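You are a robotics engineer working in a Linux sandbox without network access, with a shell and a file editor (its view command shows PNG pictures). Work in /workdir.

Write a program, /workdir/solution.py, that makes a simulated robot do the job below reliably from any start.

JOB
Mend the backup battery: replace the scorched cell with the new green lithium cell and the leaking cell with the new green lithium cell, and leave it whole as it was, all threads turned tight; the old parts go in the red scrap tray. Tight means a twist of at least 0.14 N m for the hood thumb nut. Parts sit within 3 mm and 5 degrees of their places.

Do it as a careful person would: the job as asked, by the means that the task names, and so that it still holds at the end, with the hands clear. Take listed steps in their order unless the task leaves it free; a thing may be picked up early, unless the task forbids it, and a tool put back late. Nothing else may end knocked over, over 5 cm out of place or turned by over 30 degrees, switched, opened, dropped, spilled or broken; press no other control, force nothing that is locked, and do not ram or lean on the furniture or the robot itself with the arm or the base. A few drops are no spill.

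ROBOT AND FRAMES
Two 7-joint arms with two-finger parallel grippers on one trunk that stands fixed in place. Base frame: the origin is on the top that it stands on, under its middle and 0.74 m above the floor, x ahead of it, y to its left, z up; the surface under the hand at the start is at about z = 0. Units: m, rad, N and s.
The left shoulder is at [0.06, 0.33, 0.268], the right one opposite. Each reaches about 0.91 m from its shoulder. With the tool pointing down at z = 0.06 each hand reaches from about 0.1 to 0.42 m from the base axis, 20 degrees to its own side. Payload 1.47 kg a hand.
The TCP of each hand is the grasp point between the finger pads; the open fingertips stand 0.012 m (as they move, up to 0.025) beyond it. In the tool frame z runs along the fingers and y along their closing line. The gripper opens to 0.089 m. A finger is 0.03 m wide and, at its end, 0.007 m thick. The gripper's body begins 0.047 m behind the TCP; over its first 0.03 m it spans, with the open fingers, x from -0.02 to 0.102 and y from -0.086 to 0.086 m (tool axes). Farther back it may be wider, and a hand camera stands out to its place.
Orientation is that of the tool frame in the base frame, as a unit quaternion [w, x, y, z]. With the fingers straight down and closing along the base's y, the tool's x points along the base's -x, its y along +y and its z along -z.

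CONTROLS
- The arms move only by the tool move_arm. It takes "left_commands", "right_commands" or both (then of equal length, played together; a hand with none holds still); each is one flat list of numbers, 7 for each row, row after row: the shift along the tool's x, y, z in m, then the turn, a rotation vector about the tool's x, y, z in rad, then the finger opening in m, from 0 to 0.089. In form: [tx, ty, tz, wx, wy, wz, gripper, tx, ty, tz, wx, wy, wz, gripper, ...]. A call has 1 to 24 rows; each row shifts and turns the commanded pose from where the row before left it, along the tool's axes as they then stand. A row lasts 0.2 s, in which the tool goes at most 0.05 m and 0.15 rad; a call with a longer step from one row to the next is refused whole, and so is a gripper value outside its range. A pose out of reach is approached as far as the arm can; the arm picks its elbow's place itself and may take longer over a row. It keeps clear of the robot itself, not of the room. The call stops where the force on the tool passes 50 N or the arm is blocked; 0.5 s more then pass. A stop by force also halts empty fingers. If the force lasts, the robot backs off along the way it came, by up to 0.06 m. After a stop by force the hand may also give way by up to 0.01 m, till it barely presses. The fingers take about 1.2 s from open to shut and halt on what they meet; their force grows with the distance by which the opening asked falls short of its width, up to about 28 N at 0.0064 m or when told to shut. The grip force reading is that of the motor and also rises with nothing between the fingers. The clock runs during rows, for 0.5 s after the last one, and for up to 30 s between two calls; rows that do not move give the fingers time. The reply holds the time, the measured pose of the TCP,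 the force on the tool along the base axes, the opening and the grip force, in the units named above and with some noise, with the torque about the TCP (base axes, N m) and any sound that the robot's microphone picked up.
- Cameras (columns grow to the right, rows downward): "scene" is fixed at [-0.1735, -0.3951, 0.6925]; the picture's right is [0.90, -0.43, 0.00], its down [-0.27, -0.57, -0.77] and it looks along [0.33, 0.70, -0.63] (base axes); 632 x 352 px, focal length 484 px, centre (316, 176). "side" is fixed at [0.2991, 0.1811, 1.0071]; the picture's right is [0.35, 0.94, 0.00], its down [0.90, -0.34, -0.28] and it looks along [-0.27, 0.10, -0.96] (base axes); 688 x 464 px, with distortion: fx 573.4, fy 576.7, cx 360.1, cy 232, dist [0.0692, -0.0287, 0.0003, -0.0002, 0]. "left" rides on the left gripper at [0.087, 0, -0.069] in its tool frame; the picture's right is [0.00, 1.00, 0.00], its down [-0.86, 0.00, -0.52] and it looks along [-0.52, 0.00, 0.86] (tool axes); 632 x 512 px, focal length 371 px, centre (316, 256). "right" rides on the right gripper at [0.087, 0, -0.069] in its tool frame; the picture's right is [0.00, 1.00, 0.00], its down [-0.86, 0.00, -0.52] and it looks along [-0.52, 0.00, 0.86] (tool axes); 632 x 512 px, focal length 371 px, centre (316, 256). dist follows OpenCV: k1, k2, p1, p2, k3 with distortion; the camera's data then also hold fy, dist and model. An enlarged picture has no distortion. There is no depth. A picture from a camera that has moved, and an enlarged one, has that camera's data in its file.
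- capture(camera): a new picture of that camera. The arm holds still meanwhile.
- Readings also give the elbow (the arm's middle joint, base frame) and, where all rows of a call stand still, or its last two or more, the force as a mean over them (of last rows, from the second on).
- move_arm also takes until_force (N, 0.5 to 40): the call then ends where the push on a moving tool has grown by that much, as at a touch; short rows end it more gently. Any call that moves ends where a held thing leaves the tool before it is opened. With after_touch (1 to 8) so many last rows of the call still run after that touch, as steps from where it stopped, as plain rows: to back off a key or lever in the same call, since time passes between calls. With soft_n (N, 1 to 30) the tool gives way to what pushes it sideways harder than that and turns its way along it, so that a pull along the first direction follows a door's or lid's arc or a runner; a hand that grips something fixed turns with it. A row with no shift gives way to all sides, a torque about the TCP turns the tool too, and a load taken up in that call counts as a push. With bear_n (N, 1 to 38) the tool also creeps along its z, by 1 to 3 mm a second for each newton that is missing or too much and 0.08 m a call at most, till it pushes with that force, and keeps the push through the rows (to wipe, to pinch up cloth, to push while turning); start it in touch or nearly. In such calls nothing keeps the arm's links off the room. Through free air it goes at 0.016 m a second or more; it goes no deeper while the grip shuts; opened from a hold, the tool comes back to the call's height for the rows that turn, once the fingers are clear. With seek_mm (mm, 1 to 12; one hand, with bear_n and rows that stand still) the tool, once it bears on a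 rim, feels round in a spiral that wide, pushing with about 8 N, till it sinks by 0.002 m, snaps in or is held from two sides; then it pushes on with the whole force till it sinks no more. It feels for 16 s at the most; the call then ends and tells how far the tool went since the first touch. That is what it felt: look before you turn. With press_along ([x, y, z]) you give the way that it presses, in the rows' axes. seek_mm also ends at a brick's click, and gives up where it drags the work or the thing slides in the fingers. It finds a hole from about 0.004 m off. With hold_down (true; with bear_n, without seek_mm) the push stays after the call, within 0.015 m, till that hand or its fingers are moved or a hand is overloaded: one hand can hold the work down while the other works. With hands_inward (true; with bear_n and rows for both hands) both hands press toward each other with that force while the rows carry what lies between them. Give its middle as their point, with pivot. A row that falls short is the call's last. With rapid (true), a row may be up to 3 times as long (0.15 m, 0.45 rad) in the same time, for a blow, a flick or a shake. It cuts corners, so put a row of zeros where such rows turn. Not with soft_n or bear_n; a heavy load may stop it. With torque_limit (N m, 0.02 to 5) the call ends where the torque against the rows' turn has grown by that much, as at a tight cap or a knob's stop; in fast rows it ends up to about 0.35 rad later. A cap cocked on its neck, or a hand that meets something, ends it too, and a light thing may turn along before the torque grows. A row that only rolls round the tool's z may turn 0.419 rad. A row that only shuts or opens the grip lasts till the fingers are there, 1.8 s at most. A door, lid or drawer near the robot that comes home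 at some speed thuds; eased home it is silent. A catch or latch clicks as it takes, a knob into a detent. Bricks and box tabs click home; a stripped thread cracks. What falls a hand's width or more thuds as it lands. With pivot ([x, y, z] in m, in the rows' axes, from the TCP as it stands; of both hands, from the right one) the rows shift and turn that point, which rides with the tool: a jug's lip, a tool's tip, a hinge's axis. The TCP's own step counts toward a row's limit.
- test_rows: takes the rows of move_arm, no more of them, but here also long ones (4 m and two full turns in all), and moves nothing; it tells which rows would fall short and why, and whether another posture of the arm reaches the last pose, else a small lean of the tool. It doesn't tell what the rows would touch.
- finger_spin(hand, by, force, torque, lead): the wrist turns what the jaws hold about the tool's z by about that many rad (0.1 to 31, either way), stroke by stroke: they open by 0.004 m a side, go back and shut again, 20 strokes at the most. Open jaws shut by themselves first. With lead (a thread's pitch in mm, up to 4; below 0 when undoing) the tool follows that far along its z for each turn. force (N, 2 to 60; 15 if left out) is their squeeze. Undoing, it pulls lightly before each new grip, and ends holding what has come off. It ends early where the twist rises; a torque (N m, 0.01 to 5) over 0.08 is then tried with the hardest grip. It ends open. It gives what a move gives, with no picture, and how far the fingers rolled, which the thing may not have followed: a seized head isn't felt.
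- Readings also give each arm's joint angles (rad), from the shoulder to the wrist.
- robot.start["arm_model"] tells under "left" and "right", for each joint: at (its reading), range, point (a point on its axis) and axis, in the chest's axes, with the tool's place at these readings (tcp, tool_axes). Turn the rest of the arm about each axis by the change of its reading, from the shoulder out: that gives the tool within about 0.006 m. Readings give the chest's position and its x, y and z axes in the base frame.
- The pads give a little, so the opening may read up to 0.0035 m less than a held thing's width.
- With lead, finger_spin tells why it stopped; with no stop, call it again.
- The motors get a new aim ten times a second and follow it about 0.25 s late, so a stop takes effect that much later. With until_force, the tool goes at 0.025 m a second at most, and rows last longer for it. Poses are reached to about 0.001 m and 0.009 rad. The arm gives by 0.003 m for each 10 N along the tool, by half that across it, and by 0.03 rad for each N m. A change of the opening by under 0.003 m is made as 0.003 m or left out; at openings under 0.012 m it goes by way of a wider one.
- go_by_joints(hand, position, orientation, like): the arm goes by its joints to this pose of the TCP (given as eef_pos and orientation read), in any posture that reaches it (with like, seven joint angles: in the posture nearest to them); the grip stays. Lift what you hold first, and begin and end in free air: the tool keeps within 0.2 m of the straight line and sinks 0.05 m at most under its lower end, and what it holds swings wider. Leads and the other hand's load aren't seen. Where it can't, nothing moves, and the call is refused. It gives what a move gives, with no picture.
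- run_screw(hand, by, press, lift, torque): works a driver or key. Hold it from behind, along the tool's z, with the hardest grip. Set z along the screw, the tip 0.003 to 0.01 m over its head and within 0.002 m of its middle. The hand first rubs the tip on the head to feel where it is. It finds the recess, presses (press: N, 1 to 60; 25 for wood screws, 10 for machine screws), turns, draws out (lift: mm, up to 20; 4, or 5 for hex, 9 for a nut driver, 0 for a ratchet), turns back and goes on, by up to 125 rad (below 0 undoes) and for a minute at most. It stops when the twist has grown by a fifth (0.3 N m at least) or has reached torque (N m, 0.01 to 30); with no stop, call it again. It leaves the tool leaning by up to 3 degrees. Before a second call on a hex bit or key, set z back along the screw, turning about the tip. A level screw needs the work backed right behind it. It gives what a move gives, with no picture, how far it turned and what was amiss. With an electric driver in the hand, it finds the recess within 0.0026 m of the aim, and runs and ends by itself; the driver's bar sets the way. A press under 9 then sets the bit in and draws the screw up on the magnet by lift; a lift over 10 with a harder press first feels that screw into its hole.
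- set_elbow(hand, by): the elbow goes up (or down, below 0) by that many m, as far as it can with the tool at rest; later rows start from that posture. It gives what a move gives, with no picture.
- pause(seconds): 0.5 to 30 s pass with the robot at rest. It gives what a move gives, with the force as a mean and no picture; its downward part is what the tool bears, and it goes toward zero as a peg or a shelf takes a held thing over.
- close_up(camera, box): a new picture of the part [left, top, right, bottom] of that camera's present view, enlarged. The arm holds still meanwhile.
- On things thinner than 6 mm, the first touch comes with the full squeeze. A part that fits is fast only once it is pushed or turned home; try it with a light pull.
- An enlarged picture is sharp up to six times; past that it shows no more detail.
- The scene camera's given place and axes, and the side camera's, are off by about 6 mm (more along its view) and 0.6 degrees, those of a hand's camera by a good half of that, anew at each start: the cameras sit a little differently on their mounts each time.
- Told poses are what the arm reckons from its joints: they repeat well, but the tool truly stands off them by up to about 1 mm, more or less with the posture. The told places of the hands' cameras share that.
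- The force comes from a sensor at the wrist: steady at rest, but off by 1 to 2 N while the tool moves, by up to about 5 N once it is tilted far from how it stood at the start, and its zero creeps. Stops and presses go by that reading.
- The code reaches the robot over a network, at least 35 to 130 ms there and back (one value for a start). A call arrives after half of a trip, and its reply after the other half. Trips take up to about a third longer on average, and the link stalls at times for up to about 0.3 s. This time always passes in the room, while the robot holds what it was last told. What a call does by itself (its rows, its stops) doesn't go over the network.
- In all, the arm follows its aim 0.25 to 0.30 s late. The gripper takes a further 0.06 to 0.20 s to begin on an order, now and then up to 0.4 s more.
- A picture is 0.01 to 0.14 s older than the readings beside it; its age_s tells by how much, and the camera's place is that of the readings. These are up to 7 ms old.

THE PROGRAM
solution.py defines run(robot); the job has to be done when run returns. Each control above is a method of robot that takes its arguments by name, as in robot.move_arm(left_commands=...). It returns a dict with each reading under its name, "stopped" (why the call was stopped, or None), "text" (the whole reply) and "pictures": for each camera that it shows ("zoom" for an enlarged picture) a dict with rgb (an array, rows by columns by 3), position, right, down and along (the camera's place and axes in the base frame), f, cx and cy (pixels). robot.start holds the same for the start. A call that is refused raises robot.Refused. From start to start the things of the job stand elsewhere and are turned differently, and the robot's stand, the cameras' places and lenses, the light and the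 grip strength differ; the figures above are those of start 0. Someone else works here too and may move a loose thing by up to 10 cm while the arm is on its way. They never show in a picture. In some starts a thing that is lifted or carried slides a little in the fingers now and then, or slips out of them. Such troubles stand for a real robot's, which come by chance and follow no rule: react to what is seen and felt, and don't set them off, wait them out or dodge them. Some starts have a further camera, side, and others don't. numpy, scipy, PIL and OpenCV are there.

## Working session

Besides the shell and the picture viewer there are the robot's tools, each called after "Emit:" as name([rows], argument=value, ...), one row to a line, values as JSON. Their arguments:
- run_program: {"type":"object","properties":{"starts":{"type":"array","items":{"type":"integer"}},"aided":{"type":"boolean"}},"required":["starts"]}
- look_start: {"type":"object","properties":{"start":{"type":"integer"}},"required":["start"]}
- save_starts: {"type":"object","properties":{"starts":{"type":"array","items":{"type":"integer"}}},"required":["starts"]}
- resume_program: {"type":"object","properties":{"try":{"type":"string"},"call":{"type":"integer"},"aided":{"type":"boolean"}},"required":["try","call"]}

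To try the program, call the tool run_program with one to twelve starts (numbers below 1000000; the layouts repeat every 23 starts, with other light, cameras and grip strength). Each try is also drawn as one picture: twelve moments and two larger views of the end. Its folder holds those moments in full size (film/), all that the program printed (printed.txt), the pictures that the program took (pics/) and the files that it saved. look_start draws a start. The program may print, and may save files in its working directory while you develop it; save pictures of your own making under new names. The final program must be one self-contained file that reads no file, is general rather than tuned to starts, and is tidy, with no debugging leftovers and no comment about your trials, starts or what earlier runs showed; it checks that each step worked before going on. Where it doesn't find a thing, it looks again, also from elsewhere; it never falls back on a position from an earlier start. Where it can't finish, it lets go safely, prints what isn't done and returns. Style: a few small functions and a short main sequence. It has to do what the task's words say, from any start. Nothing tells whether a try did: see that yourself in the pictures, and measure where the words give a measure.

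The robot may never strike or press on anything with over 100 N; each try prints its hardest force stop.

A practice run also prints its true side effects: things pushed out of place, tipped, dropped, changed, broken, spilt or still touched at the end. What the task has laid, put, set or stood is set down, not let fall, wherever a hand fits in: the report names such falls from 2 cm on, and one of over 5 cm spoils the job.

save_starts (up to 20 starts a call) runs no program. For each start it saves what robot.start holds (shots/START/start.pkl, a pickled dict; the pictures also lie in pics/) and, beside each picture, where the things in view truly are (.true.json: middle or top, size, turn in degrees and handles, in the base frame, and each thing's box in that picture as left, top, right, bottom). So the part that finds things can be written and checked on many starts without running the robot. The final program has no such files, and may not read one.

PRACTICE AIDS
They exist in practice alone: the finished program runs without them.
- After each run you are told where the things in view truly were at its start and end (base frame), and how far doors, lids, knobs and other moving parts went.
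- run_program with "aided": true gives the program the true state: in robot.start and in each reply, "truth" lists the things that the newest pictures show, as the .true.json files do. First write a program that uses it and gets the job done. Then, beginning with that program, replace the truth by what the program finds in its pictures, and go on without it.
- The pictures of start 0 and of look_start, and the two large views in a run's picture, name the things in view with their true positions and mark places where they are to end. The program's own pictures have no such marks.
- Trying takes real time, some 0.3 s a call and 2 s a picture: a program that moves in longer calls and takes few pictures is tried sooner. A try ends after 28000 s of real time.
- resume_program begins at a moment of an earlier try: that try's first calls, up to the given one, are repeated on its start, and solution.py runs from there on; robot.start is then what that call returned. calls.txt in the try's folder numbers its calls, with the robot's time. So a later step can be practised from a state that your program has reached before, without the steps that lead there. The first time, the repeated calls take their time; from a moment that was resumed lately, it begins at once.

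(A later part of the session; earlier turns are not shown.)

```bash
cd /workdir && cat src/c_room.py; cat dev/trouble.sh; cat dev/stub.sh; cat dev/scramble.py
```

```text
# The parts, each in its own frame: origin in the middle of its top, x along its length.
STUD, NUT_TOP, SOCKETS, PITCH, THREAD = 0.074, 0.107, (-0.045, -0.015, 0.015, 0.045), 0.0008, 0.005
NUT = np.vstack([circle(0.0109, count=32), circle(0.0024, count=32), circle(0.007, colour="brass", count=12),
                 bands(0.0109, [0, -0.009], count=24), bands(0.0105, [-0.0045], "brass"), walls(0.0109, 0, -0.009),
                 beneath(circle(0.0109, -0.009, count=32), circle(0.0058, -0.013, count=12), circle(0.0024, -0.013, count=32),
                         circle(0.0085, -0.009, "brass", count=12))])
HOOD = np.vstack([rectangle(0.176, 0.052), pair(circle(0.003, count=10), STUD), rectangle(0.168, 0.044, colour="grey"),
                  beneath(rectangle(0.176, 0.052, -0.023), pair(circle(0.003, -0.002, count=10), STUD),
                          rectangle(0.14, 0.02, -0.002, "grey"))])
BOARD = np.vstack([rectangle(0.168, 0.038), pair(circle(0.005, 0.0144, count=16), STUD),
                   rectangle(0.16, 0.032, colour="red"), circle(0.006, 0.012, "dark", count=8),
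                   beneath(rectangle(0.168, 0.038, -0.0016), rectangle(0.16, 0.032, -0.0016, "red"),
                           *(pair(circle(0.004, -0.002, count=12), x) for x in SOCKETS[2:]))])
CELL_TOP = np.vstack([circle(0.0072, -0.0006), circle(0.0036, count=12)])
CELL = np.vstack([CELL_TOP, walls(0.0092, -0.001, -0.065), bands(0.0092, [-0.0008, -0.065])])
PLUS_END = np.vstack([bands(0.0092, [-0.003, -0.0085]), bands(0.0092, [-0.0018], "green"), bands(0.0092, [-0.0058], "black")])
NEW_CELL = np.vstack([CELL, PLUS_END, bands(0.0092, [-0.012, -0.028, -0.044, -0.061], "green")])
OLD_CELL = np.vstack([CELL, circle(0.0082, -0.0008, "green", count=12),
                      bands(0.0092, [-0.005, -0.02, -0.04, -0.06], "not wood")])
BASE = np.vstack([rectangle(0.176, 0.064, 0.008), rectangle(0.168, 0.058, 0.008, "dark")])
STUDS = pair(np.vstack([walls(0.0025, NUT_TOP, 0.095), circle(0.0023, NUT_TOP, count=10)]), STUD)
TRAY = np.vstack([rectangle(0.11, 0.13), rectangle(0.09, 0.11, -0.01, "red")])
HOLDER = np.vstack([rectangle(0.1, 0.06, -0.014), pair(circle(0.0125, count=16), 0.024), rectangle(0.09, 0.03, -0.014, "dark")])


def block(length, width, bottom, top=0.0):
    return box((-length / 2, -width / 2, bottom), (length / 2, width / 2, top), 0.004)


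# kind: marks, body, height of the grip, width between the fingers, depth to which it is threaded on or in
KINDS = {
    "nut": (NUT, [block(0.02, 0.02, -0.013)], 0.0005, 0.022, 0.008),
    "hood": (HOOD, [block(0.176, 0.052, -0.023)], -0.009, 0.052, 0.016),
    "board": (BOARD, [block(0.168, 0.038, -0.003), block(0.16, 0.02, 0, 0.015)], 0.0135, 0.022, 0.031),
    "new cell": (NEW_CELL, [block(0.016, 0.016, -0.065)], -0.011, 0.0184, 0.017),
    "old cell": (OLD_CELL, [block(0.016, 0.016, -0.065)], -0.011, 0.0184, 0.017),
    "battery": (BASE, [block(0.176, 0.064, 0, 0.008), block(0.12, 0.028, 0, 0.027), STUDS[:, :3]], 0.085, 0.052, 0),
    "tray": (TRAY, [block(0.11, 0.13, -0.026, -0.022), TRAY[TRAY[:, 10] < 0, :3]], 0, 0, 0),
    "holder": (HOLDER, [block(0.1, 0.06, -0.02, -0.014), block(0.072, 0.024, -0.02)], 0, 0, 0),
}


class Part:
    """A thing of the job. Its seat is its pose in the battery, if it has one."""

    def __init__(self, kind, seat=None):
        self.kind, self.seat, self.mounted, self.lost = kind, seat, seat is not None, False
        self.pose = self.last = None
        self.marks, body, self.hold, self.width, self.entry = KINDS[kind]
        self.body = np.vstack(body)
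        self.low, self.high = self.body.min(0), self.body.max(0)
        self.shape = kind.split()[-1]
        self.round, self.cell = self.shape in ("nut", "cell"), self.shape == "cell"
        self.centre, self.upright = (self.low + self.high) / 2, shift(z=-self.low[2])
        self.flipped = shift(z=self.high[2]) @ turn(y=np.pi)
        self.lying = shift(-self.centre[2], 0, self.width / 2) @ turn(y=np.pi / 2)
        self.rests = [self.upright] + {"cell": [shift(z=0.071), self.lying, self.lying], "nut": [self.lying, self.flipped],
                                       "hood": [self.flipped], "board": [self.flipped]}.get(self.shape, [])

    def lose(self):
        self.pose, self.last, self.lost = None, self.pose, True

    def fallen(self):
        return self.lost and self.entry > 0 and not self.mounted

    def middle(self, pose):
        return apply(pose, self.centre)

    def span(self, grip):
        """The width between the fingers in this grip: a part may also be held by its ends, its edges or a spacer."""
        size = self.high - self.low
        if abs(grip[1, 2]) > 0.7:
            return size[2]
        if grip[2, 2] > 0 and not self.round:
            return size[1]
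        return 0.01 if self.kind == "board" and abs(inv(grip)[0, 3]) > 0.05 else self.width

    def tool_at(self, pose, grip):
        """The tool's pose with the part held there, raised a little if the hand would touch the bench."""
        tool = pose @ inv(grip)
        lowest = (tool[..., 2, :3] @ hand_corners(self.span(grip)).T).min(-1) + tool[..., 2, 3]
        tool[..., 2, 3] += np.clip(0.002 - lowest, 0, 0.017)
        return tool

    def covers(self, point, margin=0.0):
        inside = apply(inv(self.pose), point)
        return (inside > self.low - margin).all() and (inside < self.high + margin).all()

    def spread(self, pose, sideways, upward, turning):
        """The search range in the part's own axes, for a part that rests on something level."""
        level = abs(pose[2, :3])
        return np.r_[sideways + level * (upward - sideways), level * turning * (not self.round or level[2] < 0.5)]

    def tumbled(self, views, pose):
        """A part that fell may lie at a slant or the other way up; takes such a pose where it fits clearly better."""
        def refit(guess, spread):
            found, quality = fit(marks, views, guess, spread, 2000)
            note("   tumbled?", quality, found[:3, 2], apply(found, marks[:, :3])[:, 2].min() * 1000)
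            return found, quality + 20 * min(0, apply(found, marks[:, :3])[:, 2].min() + 0.001)

        marks, slant = moved(self.marks, *-self.centre), 1.6 if self.shape == "nut" else 0.5
        pose, best = pose @ shift(*self.centre), -1
        for flip in (0,) if self.cell else (0, np.pi):
            level = refit(pose @ turn(x=flip), self.spread(pose, 0.006, 0.014, 0.1))
            for (other, quality), gain in ((level, 0), (refit(level[0], (0.006, 0.006, 0.006, slant, slant, 0.1)), 0.04)):
                if quality > best + gain + 0.008 * flip:
                    pose, best = other, quality
        return pose @ shift(*-self.centre), best


def grow(image, size):
    return cv2.dilate(image, cv2.getStructuringElement(cv2.MORPH_ELLIPSE, (2 * round(size) + 1,) * 2))


class Room:
    """Heights over the bench: space is free wherever a camera has seen bare wood through it, or low blue cloth."""
    CORNER, STEP, SHAPE, TALL = np.array([-0.1, -0.5]), 0.004, (190, 310), 0.3
    GRID = np.stack(np.indices(SHAPE), -1) * STEP + CORNER

    def __init__(self, views):
        self.heights, self.soft = np.full(self.SHAPE, self.TALL, np.float32), np.zeros(self.SHAPE, bool)
        for view in views:
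            ground = cv2.morphologyEx(np.dstack([view.shows("wood"), view.shows("blue")]), cv2.MORPH_OPEN, np.ones((5, 5)))
            for z in np.arange(0, min(self.TALL, view.told[2, 3] - 0.05), 0.008):
                pixels = view.project(np.dstack([self.GRID, np.full(self.SHAPE, z)])).astype(np.float32)
                wood, cloth = np.moveaxis(cv2.remap(ground, pixels, None, cv2.INTER_NEAREST) > 0, 2, 0)
                self.heights[(wood | cloth & (z > 0.045)) & (self.heights > z)] = z
                self.soft |= cloth & (0 < z < 0.02)
        self.heights = cv2.morphologyEx(self.heights, cv2.MORPH_CLOSE, np.ones((3, 3)))
        column = radius(self.GRID) < 0.085
        self.heights[column] = np.minimum(self.heights[column], 0.012)
        self.heights[-4:] = self.heights[radius(self.GRID, MAST) < 0.03] = 1.0

    def cells(self, points):
        index = np.round((points[..., :2] - self.CORNER) / self.STEP).astype(int).clip(0, np.subtract(self.SHAPE, 1))
        return index[..., 0], index[..., 1]

    def stamp(self, points, heights):
        np.maximum.at(heights, self.cells(points), points[:, 2])
        return heights

    def footprint(self, points, margin):
        return grow(self.stamp(points + (0, 0, 1), 0 * self.heights), margin / self.STEP) > 0

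    def agreement(self, points, known, least):
        """Near 1 where these points fill a bump of the map that has bare wood or known parts round it."""
        around = self.footprint(points, 0.012) & ~self.footprint(points, 0.004)
        bare = (self.heights == 0) | self.footprint(known, 0.008)
        return (grow(self.heights, 2)[self.cells(points)] > 0).mean() * (least + (1 - least) * bare[around].mean())

    def search(self, part, marks, views, earlier, allowed):
        """Likely poses of a part that rests on the bench, or on something if it was lost; best first."""
        places = self.GRID[(self.heights > 0) & (self.heights < 0.2) & (radius(self.GRID) < 0.62)]
        poses = np.tile(np.eye(4), (100000 if part.lost else 50000, 1, 1))
        poses[:, :3, :3] = Rotation.from_rotvec(np.outer(rng.uniform(0, 2 * np.pi, len(poses)), UP)).as_matrix()
        poses[:, :2, 3] = rng.choice(places, len(poses)) + rng.uniform(-0.002, 0.002, (len(poses), 2))
        poses[50000:, 2, 3] = rng.uniform(0, self.heights[self.cells(poses[50000:, :3, 3])])
        poses = poses @ rng.choice(part.rests, len(poses))
        colours = marks[marks[:, 10] >= 0]
        poses = poses[best_of(colours[::len(colours) // 24], views, poses, 4000, earlier)]
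        seeds = []
        for pose in poses[best_of(marks, views, poses, 1000, earlier)]:
            if len(seeds) < 10 and allowed(pose) and all(norm(pose[:3, 3] - seed[:3, 3]) > 0.015 for seed in seeds):
                seeds.append(pose)
        return seeds


class Bench:
    """What is known of the things on the bench."""

    def __init__(self):
        self.battery, self.tray, self.holder = Part("battery"), Part("tray"), Part("holder")
        self.nuts = [Part("nut", shift(x, 0, NUT_TOP)) for x in (-STUD, STUD)]
        self.hood, self.board = Part("hood", shift(z=0.094)), Part("board", shift(z=0.0766))
        self.cells = [Part("old cell", shift(x, 0, 0.075)) for x in SOCKETS]
        self.spares = [Part("new cell"), Part("new cell")]
        self.parts = [self.battery, self.tray, self.holder, self.hood, self.board, *self.nuts, *self.spares, *self.cells]
        self.room = self.home = self.first_views = None

    def others(self, part):
        """The parts of known place, without this one and what is mounted on it."""
        return [other for other in self.parts
                if other.pose is not None and other is not part and not (other.mounted and part is self.battery)]

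    def bodies(self, without):
        return np.vstack([np.zeros((1, 3)), *(apply(part.pose, part.body) for part in self.others(without))])

    def heights(self, without, margin=0.0):
        return grow(self.room.stamp(self.bodies(without), self.room.heights.copy()), margin / Room.STEP)

    def marks(self, part):
        if part is not self.battery:
            return part.marks
        nuts = [nut for nut in self.nuts if nut.mounted]
        covers = [cover for cover in (self.hood, self.board) if cover.mounted][:1]
        cells = [cell for cell in self.cells + self.spares if cell.mounted and not covers]
        return np.vstack([BASE, *[STUDS] * (2 - len(nuts)), *(moved(top.marks, *top.seat[:3, 3]) for top in nuts + covers),
                          *(moved(CELL_TOP, *cell.seat[:3, 3]) for cell in cells)])

    def update(self, part, pose):
        part.pose = pose
        for other in self.parts:
            if other.mounted and part is self.battery:
                other.pose = pose @ other.seat

    def overlap(self, points, poses, margin, without):
        """How far the points would have to rise to be clear, at each of these poses."""
        heights, placed = self.heights(without, margin), (apply(pose, points) for pose in poses)
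        return np.array([(heights[self.room.cells(there)] - there[:, 2]).max() for there in placed])

    def free_poses(self, part, rest, grip):
        """Poses of a held part on the bare bench, the near, roomy and handy ones first."""
        if not -0.35 > (rest @ inv(grip))[2, 2] or abs((rest @ inv(grip))[2, 1]) > 0.1:
            return []
        bare = self.heights(part) == 0
        for lying in (other for other in self.others(part) if other.pose[2, 2] < 0.7):
            bare &= ~self.room.footprint(apply(lying.pose, lying.body), 0.03)
        clear = cv2.distanceTransform(np.uint8(bare), cv2.DIST_L2, 3) * Room.STEP
        spots = Room.GRID[::3, ::3][(clear[::3, ::3] > 0.03) & (abs(radius(Room.GRID[::3, ::3]) - 0.33) < 0.13)]
        poses = np.array([shift(*spot) @ frame @ rest for frame in spins(turn(z=yaw_of(part.pose)), 16) for spot in spots])
        outline = box(part.low, part.high, 0.02) @ poses[:, :3, :3].swapaxes(1, 2) + poses[:, None, :3, 3]
        room = clear[self.room.cells(outline)].min(1)
        roll = awkwardness(poses @ inv(grip))
        cost = (norm(poses[:, :2, 3] - part.pose[:2, 3], axis=1) - 5 * np.minimum(room, 0.04) + 0.03 * roll
                + 2 * np.maximum(abs(radius(poses[:, :3, 3]) - 0.31) - 0.07, 0))
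        return [poses[i] for i in np.argsort(cost) if room[i] > 0.012 and roll[i] < MOST_ROLL]

    def confirm(self, part, views, least, reach=0.008):
        """Refines a part's pose; tells whether it is still about where it was."""
        spread = part.spread(part.pose, reach, 0.002 if len(views) > 1 else 0.0005, 12 * reach)
        pose, quality = fit(self.marks(part), views, part.pose, spread)
        if quality < 0.65 and part in (self.hood, self.board) and not part.mounted:
            slid = fit(part.marks, views, pose, spread * (13, 0.5, 1, 0.3, 0.3, 0.3), 2000)
            pose, quality = slid if slid[1] > quality + 0.05 else (pose, quality)
        part.lost |= bool(0.3 < quality < 0.5 and part.entry and not part.cell and not part.mounted)
        if len(views) > 1 and part.fallen():
            pose, quality = part.tumbled(views, pose)
        if part.kind == "new cell" and pose[2, 2] < 0.5 and len(views) > 1:
            other = pose @ shift(z=-0.0325) @ turn(x=np.pi) @ shift(z=0.0325)
            other = fit(part.marks, views, other, part.spread(other, 0.012, 0.002, 0.1))[0]
            here, there = score(PLUS_END, views, np.array([pose, other]))
            note("polarity", here, there)
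            pose = other if there > max(here, 0.3) else pose
        note("confirm", part.kind, quality, (pose - part.pose)[:3, 3] * 1000, pose[:3, 3], np.degrees(yaw_of(pose)))
        if not part.round and not part.mounted and radius(pose[:3, 3], part.pose[:2, 3]) > 0.003:
            least += 0.17
        if quality > least:
            self.update(part, pose)
        return quality > least

    def find(self, part, views, earlier, least):
        """Searches the bench for a part; with earlier views, only among what has changed since."""
        def allowed(pose):
            solid = [other for other in self.others(part) if other.round or not (other is self.holder or part.fallen())]
            return not any(other.covers(part.middle(pose), 0.003 + 0.004 * part.lost + 0.009 * (other.kind == part.kind == "nut"))
                           for other in solid)

        def merit(pose):
            agreement = self.room.agreement(apply(pose, part.body), known, 1 if earlier else 0.1 + 0.3 * part.lost)
            return novelty(marks, views, earlier, pose[None])[0] * agreement * allowed(pose)

        marks, reach, known = self.marks(part), 0.01 if part.round else 0.016, self.bodies(part)
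        leaning = np.array([0, 0, 0.008, 0.3, 0.2, 0]) * (part.fallen() and not part.round)
        poses = [fit(marks, views, seed, np.maximum(part.spread(seed, reach, 0.003, 0.3), leaning), 300)[0]
                 for seed in self.room.search(part, marks, views, earlier, allowed)]
        pose = max(poses, key=merit, default=None)
        note("find", part.kind, *["(%.0f %.0f %.0f up%.1f: %.2f)" % (*part.middle(p) * 1000, p[2, 2], merit(p)) for p in sorted(poses, key=merit)[::-1]])
        if poses and merit(pose) > least:
            reverse = part.last is not None and pose[:3, 0] @ part.last[:3, 0] < 0
            self.update(part, pose @ turn(z=np.pi * reverse))
            self.confirm(part, views, 0.28)

    def check(self, part, views):
        """Refines the pose of a part from close views; it has to be where it is expected."""
        if not views or (part.mounted and not self.confirm(self.battery, views, 0.25)):
            raise Trouble("the battery is not where it was")
        if not self.confirm(part, views, 0.25 if part is self.battery else 0.33):
            part.mounted = False
            raise Trouble(f"the {part.kind} is not where it should be")

    def seated(self, part):
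        return part.mounted and norm((part.pose - self.battery.pose @ part.seat)[:3, 3]) < 0.003

    def check_seat(self, part, views):
        """Looks whether a part that seems loose sits on the battery after all."""
        seat = self.battery.pose @ part.seat
        pose, quality = fit(part.marks, views, seat, part.spread(seat, 0.006, 0.006, 0.05))
        note("in seat?", part.kind, quality, (pose - seat)[:3, 3] * 1000)
        if quality > 0.4:
            part.pose, part.mounted = pose, True

    def take_stock(self, views, parts):
        """Maps the bench anew and finds those of the parts that are loose."""
        self.room = Room(views)
        for part in parts:
            if part.seat is not None and not part.mounted and self.battery.pose is not None:
                self.check_seat(part, views)
        loose = [part for part in parts if not part.mounted]
        for part in loose:
            if part.pose is not None and not self.confirm(part, views, 0.42 if part.fallen() else 0.33):
                part.lose()
        for part in loose:
            for earlier, least in [(self.first_views, 0.17)] * part.lost + [((), 0.28 + 0.05 * part.lost)]:
                if part.pose is None:
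                    self.find(part, views, earlier, least)
            if self.battery.pose is None:
                raise Trouble("the battery is not to be seen")
        for part in filter(Part.fallen, self.others(None)):
            near = self.room.soft & self.room.footprint(apply(part.pose, part.body), 0.04)
            self.room.heights[near] = np.minimum(self.room.heights[near], 0.001)
        self.room.heights[self.room.footprint(self.bodies(None), 0.012)] = 0
        self.first_views = self.first_views or views[:10]
#!/bin/bash
# context of each trouble: RUN [lines before] [how many] [width]
grep -v -E '^#[0-9]+ (capture|[0-9/]+ set_)' /workdir/runs/$1/log.txt | sed 's/ J \[[^]]*\]//; s/stopped in row/row/; s/(left hand): //' | grep -m ${3:-99} -B ${2:-3} TROUBLE | cut -c1-${4:-170}
#!/bin/bash
# usage: stub.sh ["extra python keyword args"]
cat > /workdir/solution.py <<F
import sys
sys.path.insert(0,'/workdir/dev')
import harness
def run(robot): harness.main(robot,$1)
F
import numpy as np, traceback
OFF={**{k:-0.1 for k in (1,4,5,15,17,20,21,22)},9:-0.05,16:-0.05}
def scramble(G,p,n,note,log,lie=0.6):
    globals().update({k:v for k,v in G.items() if not k.startswith('__') and k!='note'})
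    R=np.random.default_rng(n+7); y0=OFF.get(n%23,0); w=Worker(p); b=w.bench
    clear_right_arm(w); attempt(w,Worker.survey); attempt(w,stand_up_spares)
    def free(part,pose,m):
        return b.heights(part,m)[b.room.cells(apply(pose,part.body))].max()<=0
    def move_to(part,sample,m):
        for k in range(3000):
            goal=sample()
            if not free(part,goal,m): continue
            ok=lambda tool: w.has_room((goal@inv(part.pose)@tool)[None],part,0.004)[0] and w.path(goal@inv(part.pose)@tool,part)
            if w.choose(part,ok) is None:
                tries[0]+=1; note('SCR infeasible',part.kind,part.middle(goal),np.degrees(yaw_of(goal)),goal[2,2])
                if tries[0]>14: return
                continue
            w.pick(part,ok); w.put(goal); return
    def battery(w):
        def sample():
            x,y=(R.uniform(0.08,0.32),R.uniform(0.15,0.30)) if R.uniform()<0.75 else (R.uniform(0.24,0.33),R.uniform(0.28,0.43))
            yaw=np.radians(R.uniform(-140,-40)); yaw+=np.pi*(np.cos(yaw-yaw_of(b.battery.pose))<0)
            return shift(x,y+y0)@turn(z=yaw)
        move_to(b.battery,sample,0.005)
    spot=lambda: shift(R.uniform(0.10,0.28),R.uniform(0.32,0.52)+y0)@turn(z=R.uniform(0,2*np.pi))
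    def lay(w,c):
        stand_ready(w,c); w.arm.fingers(c.width+SPARE); w.margin=0.004
        for way in RAISING_GRIPS['cell'][:3]:
            grip=inv(lying_grasp(c,c.lying,*way))@c.lying
            tool=next((t for t in sorted((s@inv(grip) for s in spins(c.pose,16)),key=awkwardness) if w.path(t,c)),None)
            if tool is not None: break
        else: return
        old=c.pose; w.locate(c,shift(*(c.pose[:3,3]+(0,0,0.003)))@tool_pose((0,0,0),yaw_of(tool))); tool=shift(*(c.pose-old)[:3,3])@tool
        w.descend(tool,c); w.take(c)
        rest=next(r for r in spins(c.lying,24)[::1] if abs((r@inv(w.grip))[2,1])<0.14 and (r@inv(w.grip))[2,2]<-0.3)
        rest=min((c.lying@turn(z=a) for a in np.radians(np.arange(0,360,1))),key=lambda r:abs((r@inv(w.grip))[2,1])+(r@inv(w.grip))[2,2])
        w.put(w.reachable([b.free_poses(c,rest,w.grip)],margin=0.012))
    def lay_once(w,c):
        if c.pose[2,2]>0.5: lay(w,c)
    def place(w,c):
        if c.pose[2,2]>0.5: move_to(c,lambda: spot()@c.upright,0.008)
        else:
            def sample():
                s=spot(); m=c.middle(c.pose); return s@shift(-m[0],-m[1])@c.pose
            move_to(c,sample,0.005)
    tries=[0]; attempt(w,battery)
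    for c in b.spares:
        if R.uniform()<lie: attempt(w,lay_once,c)
    for c in b.spares:
        tries[0]=0; attempt(w,place,c)
    w.arm.fingers(WIDE); w.arm.unfold(); w.follow(route(w.arm.aim,tool_pose((0.33,0.48,0.34),np.pi),0.36)); w.arm.felt()
    print('SCRAMBLED',*['%s(%.0f,%.0f,%.0f) r%.0f yaw%.0f;'%(q.shape,*q.middle(q.pose)*1000,radius(q.middle(q.pose))*1000,np.degrees(yaw_of(q.pose) if q.pose[2,2]>.5 else np.arctan2(q.pose[1,2],q.pose[0,2]))) for q in (b.battery,*b.spares)])
    G['View'].mount=np.eye(4); G['View'].calibrated=False; p.start=p.last; log('SCRAMBLED @%d'%p.n)
```

```bash
cd /workdir && ls runs/057_start404 runs/057_start400; grep -n "TROUBLE\|=====\|SCRAMBLED" runs/057_start404/log.txt | cut -c1-200; echo; grep -n "TROUBLE\|SCRAMBLED" runs/057_start400/log.txt | cut -c1-200
```

```text
runs/057_start400:
calls.txt
data
film
film.png
log.txt
pics
printed.txt
solution.py
source.py

runs/057_start404:
calls.txt
data
film
film.png
log.txt
pics
printed.txt
solution.py
source.py
3:===== survey 0 @1
56:===== stand up spares 0 @56
63:===== battery 0 @68
90:===== lay once new cell 0 @98
114:===== place new cell 0 @123
145:===== place new cell 0 @175
179:SCRAMBLED @211
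181:===== survey 0 @212
237:===== stand up spares 0 @268
311:===== take off nut 0 @345
498:===== take off nut 0 @532
611:===== take off hood 0 @645
646:===== take off board 0 @678
681:===== find bad cells 0 @711
690:===== scrap old cell 0 @718
733:===== mount new cell 0 @760
773:===== scrap old cell 0 @801
817:===== mount new cell 0 @844
859:===== mount board 0 @887
899:===== mount hood 0 @930
919:TROUBLE the arm stopped: out of reach 
920:===== mount hood 1 @956
923:TROUBLE the arm stopped: stopped in row 4 (left hand): the force on the tool changed by as much as was asked 
924:===== mount hood 2 @958
1010:TROUBLE the arm stopped: stopped in row 2 (left hand): the force on the tool changed by as much as was asked 
1011:===== mount hood 3 @1044
1026:TROUBLE the hood does not go down 
1027:===== mount hood 4 @1056
1041:TROUBLE the hood does not go down 
1042:===== mount hood 5 @1068
1059:TROUBLE the hood does not go down 
1060:===== mount hood 6 @1083
1076:TROUBLE the hood does not go down 
1077:===== mount hood 7 @1097
1091:TROUBLE the hood does not go down 

185:TROUBLE the new cell is out of reach 
272:SCRAMBLED @785
977:TROUBLE the arm stopped: out of reach 
981:TROUBLE the arm stopped: stopped in row 3 (left hand): the force on the tool changed by as much as was asked 
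```

```bash
cd /workdir && sed -n '899,926p' runs/057_start404/log.txt | cut -c1-330; echo ------; sed -n '958,985p' runs/057_start400/log.txt | cut -c1-330
```

```text
===== mount hood 0 @930
#932 1100/833 move l 1  p [0.2516, 0.2782, 0.1448] F [0.6, 0.8, 0.4] Tz 0.0 w 0.0679 J [0.1, -1.0, 0.2, 3.0, 0.2, 1.1, -1.0] 
#935 1101/834 move l 1  p [0.2516, 0.2782, 0.1448] F [0.6, 0.6, 0.3] Tz -0.01 w 0.0679 J [0.1, -1.0, 0.2, 3.0, 0.2, 1.1, -1.0] 
#937 1104/835 move l 7  p [0.1793, 0.1382, 0.0687] F [0.3, 0.7, 0.3] Tz 0.0 w 0.0679 J [0.6, -0.7, 0.6, 3.0, 0.6, 0.7, -0.5] 
#938 1105/835 set_ l 0 {'by': 0.3} p [0.1794, 0.1381, 0.0681] F [0.2, 0.4, 0.6] Tz 0.0 w 0.0679 J [0.8, -0.6, 0.3, 3.1, 0.2, 0.7, -0.3] 
#939 capture
#941 1107/836 move l 6  p [0.2695, 0.1814, 0.1238] F [0.6, 0.4, 0.5] Tz 0.0 w 0.0679 J [0.6, -0.6, 0.0, 2.9, 0.0, 0.9, -0.5] 
#942 capture
confirm hood 0.807 [0.2157 0.0466 -0.1298] [0.2246 0.1596 0.0231] 115.065
#945 1108/837 move l 1  p [0.2693, 0.1813, 0.1237] F [0.6, 0.5, 0.6] Tz 0.0 w 0.0679 J [0.6, -0.6, 0.0, 2.9, 0.0, 0.9, -0.5] 
#947 1109/838 move l 3  p [0.2248, 0.1602, 0.1238] F [0.6, 1.0, 0.7] Tz 0.0 w 0.0679 J [0.7, -0.7, 0.1, 3.0, 0.1, 0.9, -0.4] 
#948 1114/839 move l 10 {'until_force': 4} p [0.2242, 0.1593, 0.0278] F [0.9, 0.5, 0.7] Tz 0.0 w 0.0679 J [0.7, -0.3, 0.2, 3.1, 0.1, 0.4, -0.4] 
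#949 1115/839 move l 2  p [0.2243, 0.1593, 0.0279] F [0.8, 0.5, 0.6] Tz 0.0 w 0.0679 J [0.7, -0.3, 0.2, 3.1, 0.1, 0.4, -0.4] 
   arrived [0.16 0.44 0.15 -1.07 -1.69 1.05]
#950 capture
   between 0.793
#951 1117/841 move l 1  p [0.2243, 0.1592, 0.028] F [1.1, 0.5, 0.9] Tz 0.0 w 0.052 J [0.7, -0.3, 0.2, 3.1, 0.1, 0.4, -0.4] 
#952 1118/841 move l 2 {'until_force': 12} p [0.2244, 0.1594, 0.0404] F [0.5, 0.6, 0.0] Tz 0.0 w 0.052 J [0.7, -0.4, 0.2, 3.1, 0.1, 0.5, -0.4] 
   (1 tests failed; last: left hand would fall short: row 3 (row 3: joint 2, 4 at its end (1 is at the shoulder); short by 0.008 m and 0.0 rad; another posture of the arm reaches the las)
#956 1121/844 move l 12  p [0.1827, 0.2402, 0.1415] F [14.2, -14.4, -2.8] Tz -0.08 w 0.052 J [0.6, -1.4, 0.0, 3.1, 0.0, 1.4, -0.5] 
TROUBLE the arm stopped: out of reach 
===== mount hood 1 @956
#957 1122/844 move l 1  p [0.1827, 0.2402, 0.1415] F [14.3, -14.4, -2.7] Tz -0.07 w 0.052 J [0.6, -1.4, 0.0, 3.1, 0.0, 1.4, -0.5] 
#958 1124/845 move l 4 {'until_force': 12} p [0.1833, 0.2451, 0.1586] F [3.3, 1.2, 1.2] Tz -0.25 w 0.0524 J [0.6, -1.4, 0.0, 3.1, 0.0, 1.4, -0.6] STOP stopped in row 4 (left hand): the force on the tool changed by as much
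TROUBLE the arm stopped: stopped in row 4 (left hand): the force on the tool changed by as much as was asked 
===== mount hood 2 @958
#959 1125/846 move l 1  p [0.1831, 0.2449, 0.1585] F [2.7, 2.1, 0.6] Tz -0.24 w 0.0524 J [0.6, -1.4, 0.0, 3.1, 0.0, 1.4, -0.6] 
#960 1127/847 move l 4 {'until_force': 12} p [0.1827, 0.2443, 0.1933] F [0.9, 0.5, 0.1] Tz 0.0 w 0.0524 J [0.6, -1.4, 0.0, 3.0, 0.0, 1.5, -0.6] 
------
===== mount hood 0 @1500
#1502 1203/1052 move l 1  p [0.2185, 0.3849, 0.1444] F [0.3, 0.4, -0.1] Tz -0.01 w 0.0681 J [-0.3, -1.2, -0.1, 3.1, -0.1, 1.3, 0.6] 
#1505 1204/1052 move l 1  p [0.2185, 0.3849, 0.1444] F [0.3, 0.3, 0.0] Tz -0.01 w 0.0681 J [-0.3, -1.2, -0.1, 3.1, -0.1, 1.3, 0.6] 
#1507 1208/1054 move l 18  p [0.2262, 0.0858, 0.0687] F [0.4, 0.4, -0.3] Tz -0.01 w 0.0681 J [0.7, -0.3, 0.4, 2.8, 0.2, 0.6, 0.1] 
#1508 capture
#1510 1210/1055 move l 5  p [0.294, 0.1607, 0.0689] F [0.3, 0.0, 0.0] Tz -0.01 w 0.0681 J [0.5, -0.3, 0.1, 2.9, 0.1, 0.6, -0.2] 
#1511 capture
confirm hood 0.822 [-0.0258 -0.1227 0.1063] [0.2600 0.1232 0.0236] 138.300
#1514 1211/1056 move l 1  p [0.294, 0.1608, 0.0688] F [0.4, 0.0, -0.1] Tz -0.01 w 0.0681 J [0.5, -0.3, 0.2, 2.9, 0.1, 0.6, -0.2] 
#1516 1212/1056 move l 3  p [0.2597, 0.1236, 0.0684] F [0.2, 0.1, -0.2] Tz 0.0 w 0.0681 J [0.6, -0.3, 0.3, 2.9, 0.1, 0.6, -0.0] 
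#1517 1214/1057 move l 4 {'until_force': 4} p [0.2602, 0.1232, 0.0289] F [0.2, 0.3, -0.1] Tz -0.01 w 0.0681 J [0.6, -0.1, 0.3, 2.9, 0.1, 0.4, 0.0] 
#1518 1215/1057 move l 2  p [0.2601, 0.1233, 0.029] F [0.1, 0.1, -0.1] Tz 0.0 w 0.0681 J [0.6, -0.1, 0.3, 2.9, 0.1, 0.4, 0.0] 
   arrived [0.08 -0.14 -0.39 0.71 1.87 -2.07]
#1519 capture
   between 0.790
#1520 1217/1059 move l 1  p [0.2601, 0.1233, 0.0291] F [0.6, 0.0, 0.3] Tz -0.01 w 0.0522 J [0.6, -0.1, 0.3, 2.9, 0.1, 0.4, 0.0] 
#1521 1218/1059 move l 2 {'until_force': 12} p [0.2602, 0.1235, 0.0407] F [-0.1, 0.4, -0.9] Tz -0.01 w 0.0522 J [0.6, -0.2, 0.3, 2.9, 0.1, 0.4, -0.0] 
#1524 1224/1063 move l 24  p [0.2002, 0.4062, 0.1516] F [17.8, 6.4, -2.0] Tz 0.37 w 0.0522 J [-0.4, -1.3, -0.1, 3.1, -0.1, 1.4, 0.5] 
#1525 1225/1063 move l 1  p [0.2001, 0.4072, 0.1469] F [13.8, 6.8, 5.1] Tz 0.14 w 0.0522 J [-0.4, -1.3, -0.1, 3.1, -0.1, 1.3, 0.5] 
TROUBLE the arm stopped: out of reach 
===== mount hood 1 @1525
#1526 1225/1064 move l 1  p [0.2, 0.4072, 0.1466] F [13.9, 6.8, 4.9] Tz 0.14 w 0.0522 J [-0.4, -1.3, -0.1, 3.1, -0.1, 1.3, 0.5] 
#1527 1227/1065 move l 4 {'until_force': 12} p [0.1997, 0.4083, 0.1531] F [3.1, 3.0, 1.3] Tz -0.07 w 0.0522 J [-0.4, -1.4, -0.1, 3.1, -0.1, 1.4, 0.5] STOP stopped in row 3 (left hand): the force on the tool changed by as much
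TROUBLE the arm stopped: stopped in row 3 (left hand): the force on the tool changed by as much as was asked 
===== mount hood 2 @1527
#1528 1228/1065 move l 1  p [0.1998, 0.4083, 0.1531] F [3.2, 2.9, 1.1] Tz -0.06 w 0.0522 J [-0.4, -1.4, -0.1, 3.1, -0.1, 1.4, 0.5] 
#1529 1230/1066 move l 4 {'until_force': 12} p [0.1999, 0.4074, 0.1852] F [1.6, 1.3, -1.6] Tz -0.02 w 0.0522 J [-0.4, -1.3, -0.1, 3.0, -0.1, 1.4, 0.5] 
#1530 capture
```

View /workdir/runs/057_start404/film.png

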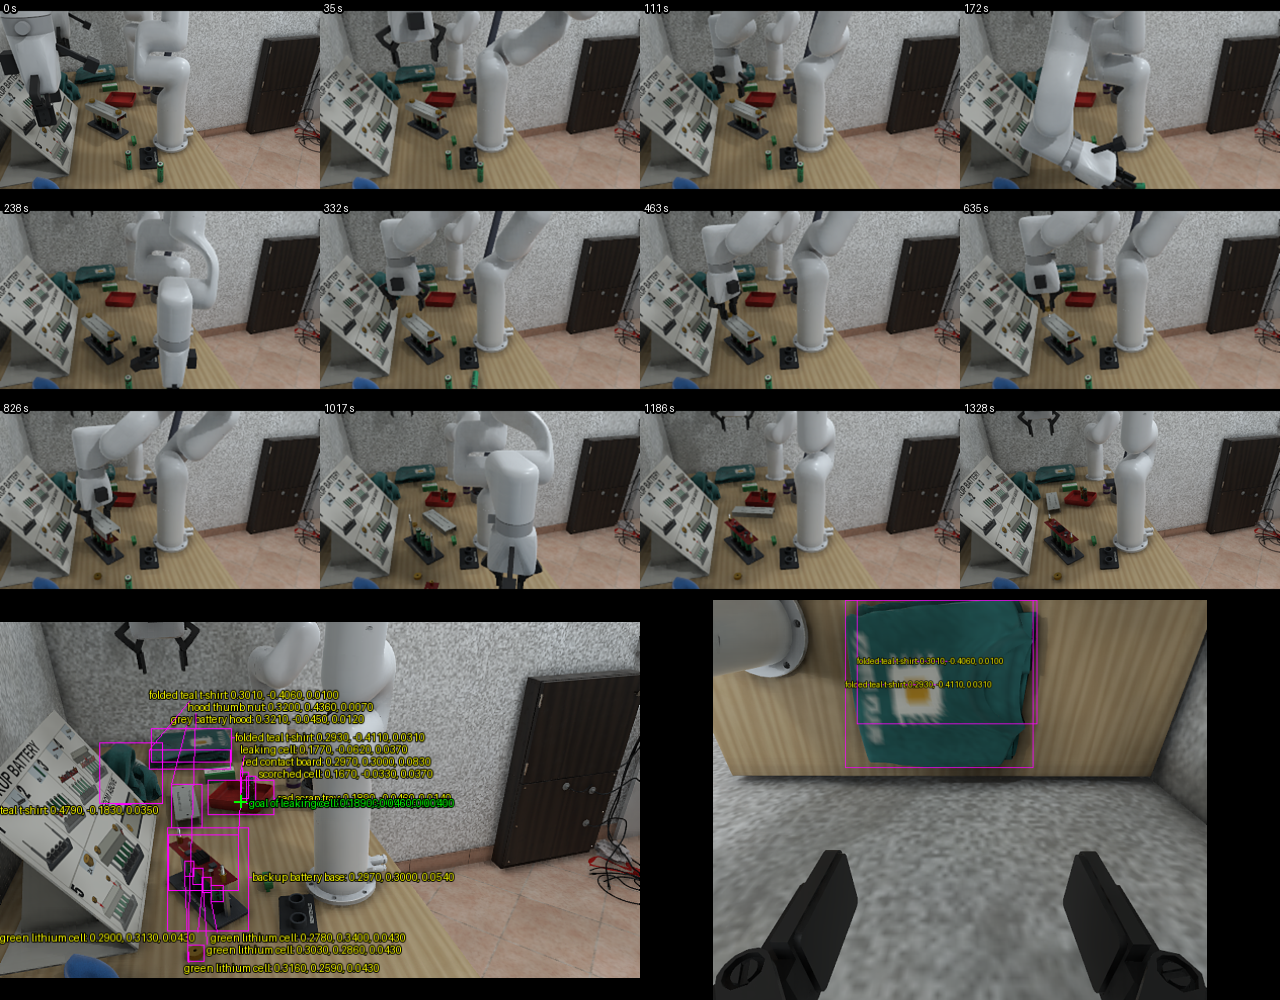

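```bash
cd /workdir && sed -n '926,1042p' runs/057_start404/log.txt | grep -v -E '^#[0-9]+ (capture|[0-9/]+ set_)' | sed 's/ J \[[^]]*\]//; s/stopped in row/row/; s/(left hand): //' | cut -c1-210
```

```text
#960 1127/847 move l 4 {'until_force': 12} p [0.1827, 0.2443, 0.1933] F [0.9, 0.5, 0.1] Tz 0.0 w 0.0524 
   grip hood 0.470 0.561 [-1.17 0.79 -5.74]
   SLID
#964 1132/851 move l 16  p [0.2388, 0.0761, 0.112] F [0.8, 1.0, 0.0] Tz 0.01 w 0.052 
   grip hood 0.492 0.626 [1.81 -0.60 6.56]
   SLID
#968 1135/854 move l 2  p [0.2359, 0.0766, 0.1097] F [0.8, 0.4, -0.1] Tz 0.02 w 0.052 
#969 1138/856 move l 7 {'until_force': 4} p [0.2355, 0.0763, 0.0408] F [0.8, 1.1, -0.1] Tz 0.0 w 0.052 
#970 1139/856 move l 2  p [0.2353, 0.0765, 0.0407] F [0.6, 1.0, -0.1] Tz 0.01 w 0.052 
   arrived [-0.45 -0.00 0.07 0.82 -0.39 1.45]
#971 1142/857 move l 12 {'until_force': 4} p [0.2359, 0.0758, 0.0316] F [0.9, 0.7, 0.7] Tz -0.01 w 0.052 STOP row 8 the force on the tool changed by as much
   lower True 2.831
#972 1143/858 move l 1  p [0.2359, 0.0758, 0.0316] F [0.6, 0.8, 0.3] Tz 0.0 w 0.0679 
#973 1145/858 move l 4 {'until_force': 12} p [0.2362, 0.0764, 0.0719] F [0.8, 0.8, 0.3] Tz 0.0 w 0.0679 
confirm hood 0.842 [-0.5083 0.0868 0.1035] [0.2357 0.0756 0.0231] 158.527
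#975 1147/859 move l 1  p [0.2359, 0.0766, 0.0714] F [0.8, 0.8, 0.1] Tz 0.0 w 0.0888 
#976 1148/860 move l 6  p [0.2361, 0.0769, 0.3398] F [1.1, 0.9, 0.5] Tz 0.0 w 0.0888 
#978 1154/861 move l 22  p [0.2629, 0.5314, 0.3392] F [1.0, 0.7, 0.5] Tz 0.0 w 0.0888 
#982 1158/863 move l 8  p [0.3148, 0.2806, 0.3404] F [0.3, 0.7, 0.3] Tz 0.0 w 0.0888 
#985 1160/865 move l 9  p [0.2722, 0.0603, 0.34] F [1.0, 0.9, 0.4] Tz 0.0 w 0.0888 
#989 1165/866 move l 12  p [0.3148, -0.147, 0.3393] F [0.2, 0.6, 0.7] Tz 0.0 w 0.0888 
#993 1168/868 move l 10  p [0.4109, 0.0126, 0.3402] F [0.6, 0.7, 0.4] Tz 0.0 w 0.0888 
#996 1171/869 move l 8  p [0.4356, 0.2669, 0.34] F [0.6, 0.9, 0.3] Tz 0.0 w 0.0888 
#999 1174/871 move l 12  p [0.3582, 0.4955, 0.3404] F [0.7, 0.8, 0.1] Tz 0.0 w 0.0888 
#1002 1178/872 move l 14  p [0.3018, 0.3498, 0.3401] F [0.8, 0.8, 0.4] Tz 0.0 w 0.0888 
#1005 1180/874 move l 7  p [0.2678, 0.1305, 0.3401] F [0.6, 1.2, 0.5] Tz 0.0 w 0.0888 
#1008 1183/875 move l 12  p [0.2612, -0.1074, 0.3403] F [0.7, 0.5, 0.8] Tz 0.01 w 0.0888 
in seat? hood 0.115 [3.83 -2.71 -2.98]
in seat? nut 0.106 [0.22 0.36 -6.00]
in seat? nut 0.112 [-0.46 0.63 -6.00]
confirm battery 0.525 [0.33 0.50 -1.21] [0.2973 0.2996 -0.0004] 115.023
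confirm tray 0.721 [0.1864 -0.2020 -0.3129] [0.1891 -0.0313 0.0262] 68.298
confirm holder 0.692 [0.08 0.36 -1.07] [0.1568 0.3943 0.0187] -100.002
confirm hood 0.795 [0.6192 0.0364 0.0406] [0.2363 0.0756 0.0231] 158.477
confirm nut 0.664 [0.2909 0.3999 -0.4178] [0.3207 0.1487 0.0131] 107.233
confirm nut 0.637 [0.6389 0.1194 -0.0002] [0.3206 0.4362 0.0135] -147.402
confirm old cell 0.450 [0.45 -0.17 0.72] [0.1807 -0.0490 0.0691] 120.000
confirm old cell 0.552 [0.1816 0.0824 -0.5704] [0.1659 -0.0220 0.0684] 90.000
#1011 1188/880 move l 1  p [0.2611, -0.1073, 0.3399] F [0.6, 0.8, 0.6] Tz 0.01 w 0.0679 
#1014 1188/880 move l 1  p [0.2611, -0.1073, 0.3399] F [0.5, 0.7, 0.6] Tz 0.01 w 0.0679 
#1016 1194/882 move l 18  p [0.254, 0.1219, 0.0673] F [0.8, 0.5, 0.2] Tz 0.0 w 0.0679 
#1019 1196/883 move l 4  p [0.255, 0.1228, 0.1277] F [0.7, 1.4, 0.3] Tz 0.0 w 0.0679 
confirm hood 0.819 [-0.2486 -0.1253 0.1804] [0.2361 0.0755 0.0233] 158.524
#1023 1198/884 move l 1  p [0.255, 0.1226, 0.1278] F [0.6, 1.4, 0.3] Tz 0.0 w 0.0679 
#1025 1199/885 move l 3  p [0.236, 0.0754, 0.128] F [0.6, 0.5, 0.2] Tz 0.0 w 0.0679 
#1027 1204/887 move l 10 {'until_force': 4} p [0.2364, 0.0755, 0.0282] F [0.8, 0.6, 0.9] Tz 0.0 w 0.0679 
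#1028 1206/887 move l 2  p [0.2363, 0.0755, 0.0283] F [0.8, 0.6, 0.6] Tz 0.01 w 0.0679 
   arrived [0.22 -0.12 0.02 -1.59 2.34 -0.45]
   between 0.808
#1030 1208/889 move l 1  p [0.2363, 0.0755, 0.0284] F [0.7, 0.9, 1.4] Tz 0.03 w 0.052 
#1031 1209/889 move l 2 {'until_force': 12} p [0.2358, 0.0754, 0.0408] F [1.0, 0.5, -0.2] Tz 0.0 w 0.052 
#1034 1213/892 move l 16  p [0.2154, 0.2616, 0.1386] F [0.6, 0.6, -0.2] Tz 0.0 w 0.052 
#1038 1217/894 move l 7  p [0.1817, 0.2442, 0.1969] F [8.1, 3.0, -3.6] Tz -0.61 w 0.0528 
confirm battery 0.470 [-0.40 -0.36 1.15] [0.2969 0.2993 0.0008] 114.812
   grip hood 0.266 0.395 [-10.60 0.41 -0.73]
   SLID
#1042 1221/898 move l 13  p [0.3004, 0.2905, 0.1474] F [-0.4, 0.0, -0.3] Tz -0.1 w 0.0524 
#1044 1224/900 move l 3 {'until_force': 4} p [0.3001, 0.2901, 0.1385] F [-1.4, 0.6, -0.2] Tz -0.1 w 0.0524 STOP row 2 the force on the tool changed by as much
TROUBLE the arm stopped: row 2 the force on the tool changed by as much as was asked 
===== mount hood 3 @1044
#1045 1224/901 move l 1  p [0.3004, 0.2899, 0.1388] F [-1.2, 0.3, -0.4] Tz -0.1 w 0.0524 
#1046 1226/902 move l 4 {'until_force': 12} p [0.3003, 0.2904, 0.1737] F [0.3, 0.7, 0.0] Tz 0.0 w 0.0524 
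   grip hood 0.393 0.549 [12.61 0.73 1.26]
   SLID
#1050 1230/905 move l 11  p [0.2366, 0.1503, 0.0999] F [0.5, 1.0, 0.1] Tz 0.01 w 0.0524 
   grip hood 0.542 0.542 [-0.17 0.49 1.13]
#1053 1232/907 move l 4  p [0.2368, 0.15, 0.054] F [0.5, 0.4, -0.3] Tz 0.01 w 0.0524 
#1054 1233/908 move l 2 {'until_force': 4} p [0.2367, 0.1497, 0.0418] F [0.7, 0.7, 2.0] Tz -0.02 w 0.0524 
#1055 1234/908 move l 2  p [0.2364, 0.1501, 0.0417] F [1.0, 0.4, 2.4] Tz -0.01 w 0.0524 
   arrived [0.08 -0.09 -1.10 2.20 8.42 -5.02]
#1056 1236/909 move l 12 {'until_force': 4} p [0.2361, 0.15, 0.0394] F [1.1, 0.7, -0.1] Tz 0.0 w 0.052 STOP row 4 the force on the tool changed by as much
   lower True 10.802
TROUBLE the hood does not go down 
===== mount hood 4 @1056
#1057 1236/909 move l 1  p [0.2365, 0.1501, 0.0391] F [1.1, 1.0, 0.7] Tz 0.02 w 0.052 
#1058 1238/910 move l 4 {'until_force': 12} p [0.2363, 0.15, 0.0739] F [0.8, 0.7, -0.2] Tz 0.0 w 0.052 
   grip hood 0.557 0.557 [0.2250 0.1383 0.4476]
#1062 1245/915 move l 24  p [0.0706, 0.1224, 0.2597] F [1.5, 0.6, -0.1] Tz 0.0 w 0.052 
   grip hood 0.518 0.544 [0.93 -0.86 9.52]
#1065 1246/916 move l 2  p [0.0702, 0.1223, 0.2593] F [1.1, 0.5, -0.2] Tz 0.01 w 0.052 
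#1066 1256/921 move l 22 {'until_force': 4} p [0.0694, 0.1231, 0.0403] F [0.3, 0.8, -0.3] Tz 0.01 w 0.052 
#1067 1256/922 move l 2  p [0.0694, 0.1229, 0.0402] F [0.4, 0.8, -0.2] Tz 0.01 w 0.052 
   arrived [0.47 -0.00 0.40 -4.14 -1.40 -2.02]
#1068 1258/922 move l 11 {'until_force': 4} p [0.0697, 0.1226, 0.039] F [0.3, 0.6, 0.5] Tz 0.0 w 0.052 STOP row 2 the force on the tool changed by as much
   lower True 10.402
TROUBLE the hood does not go down 
===== mount hood 5 @1068
```

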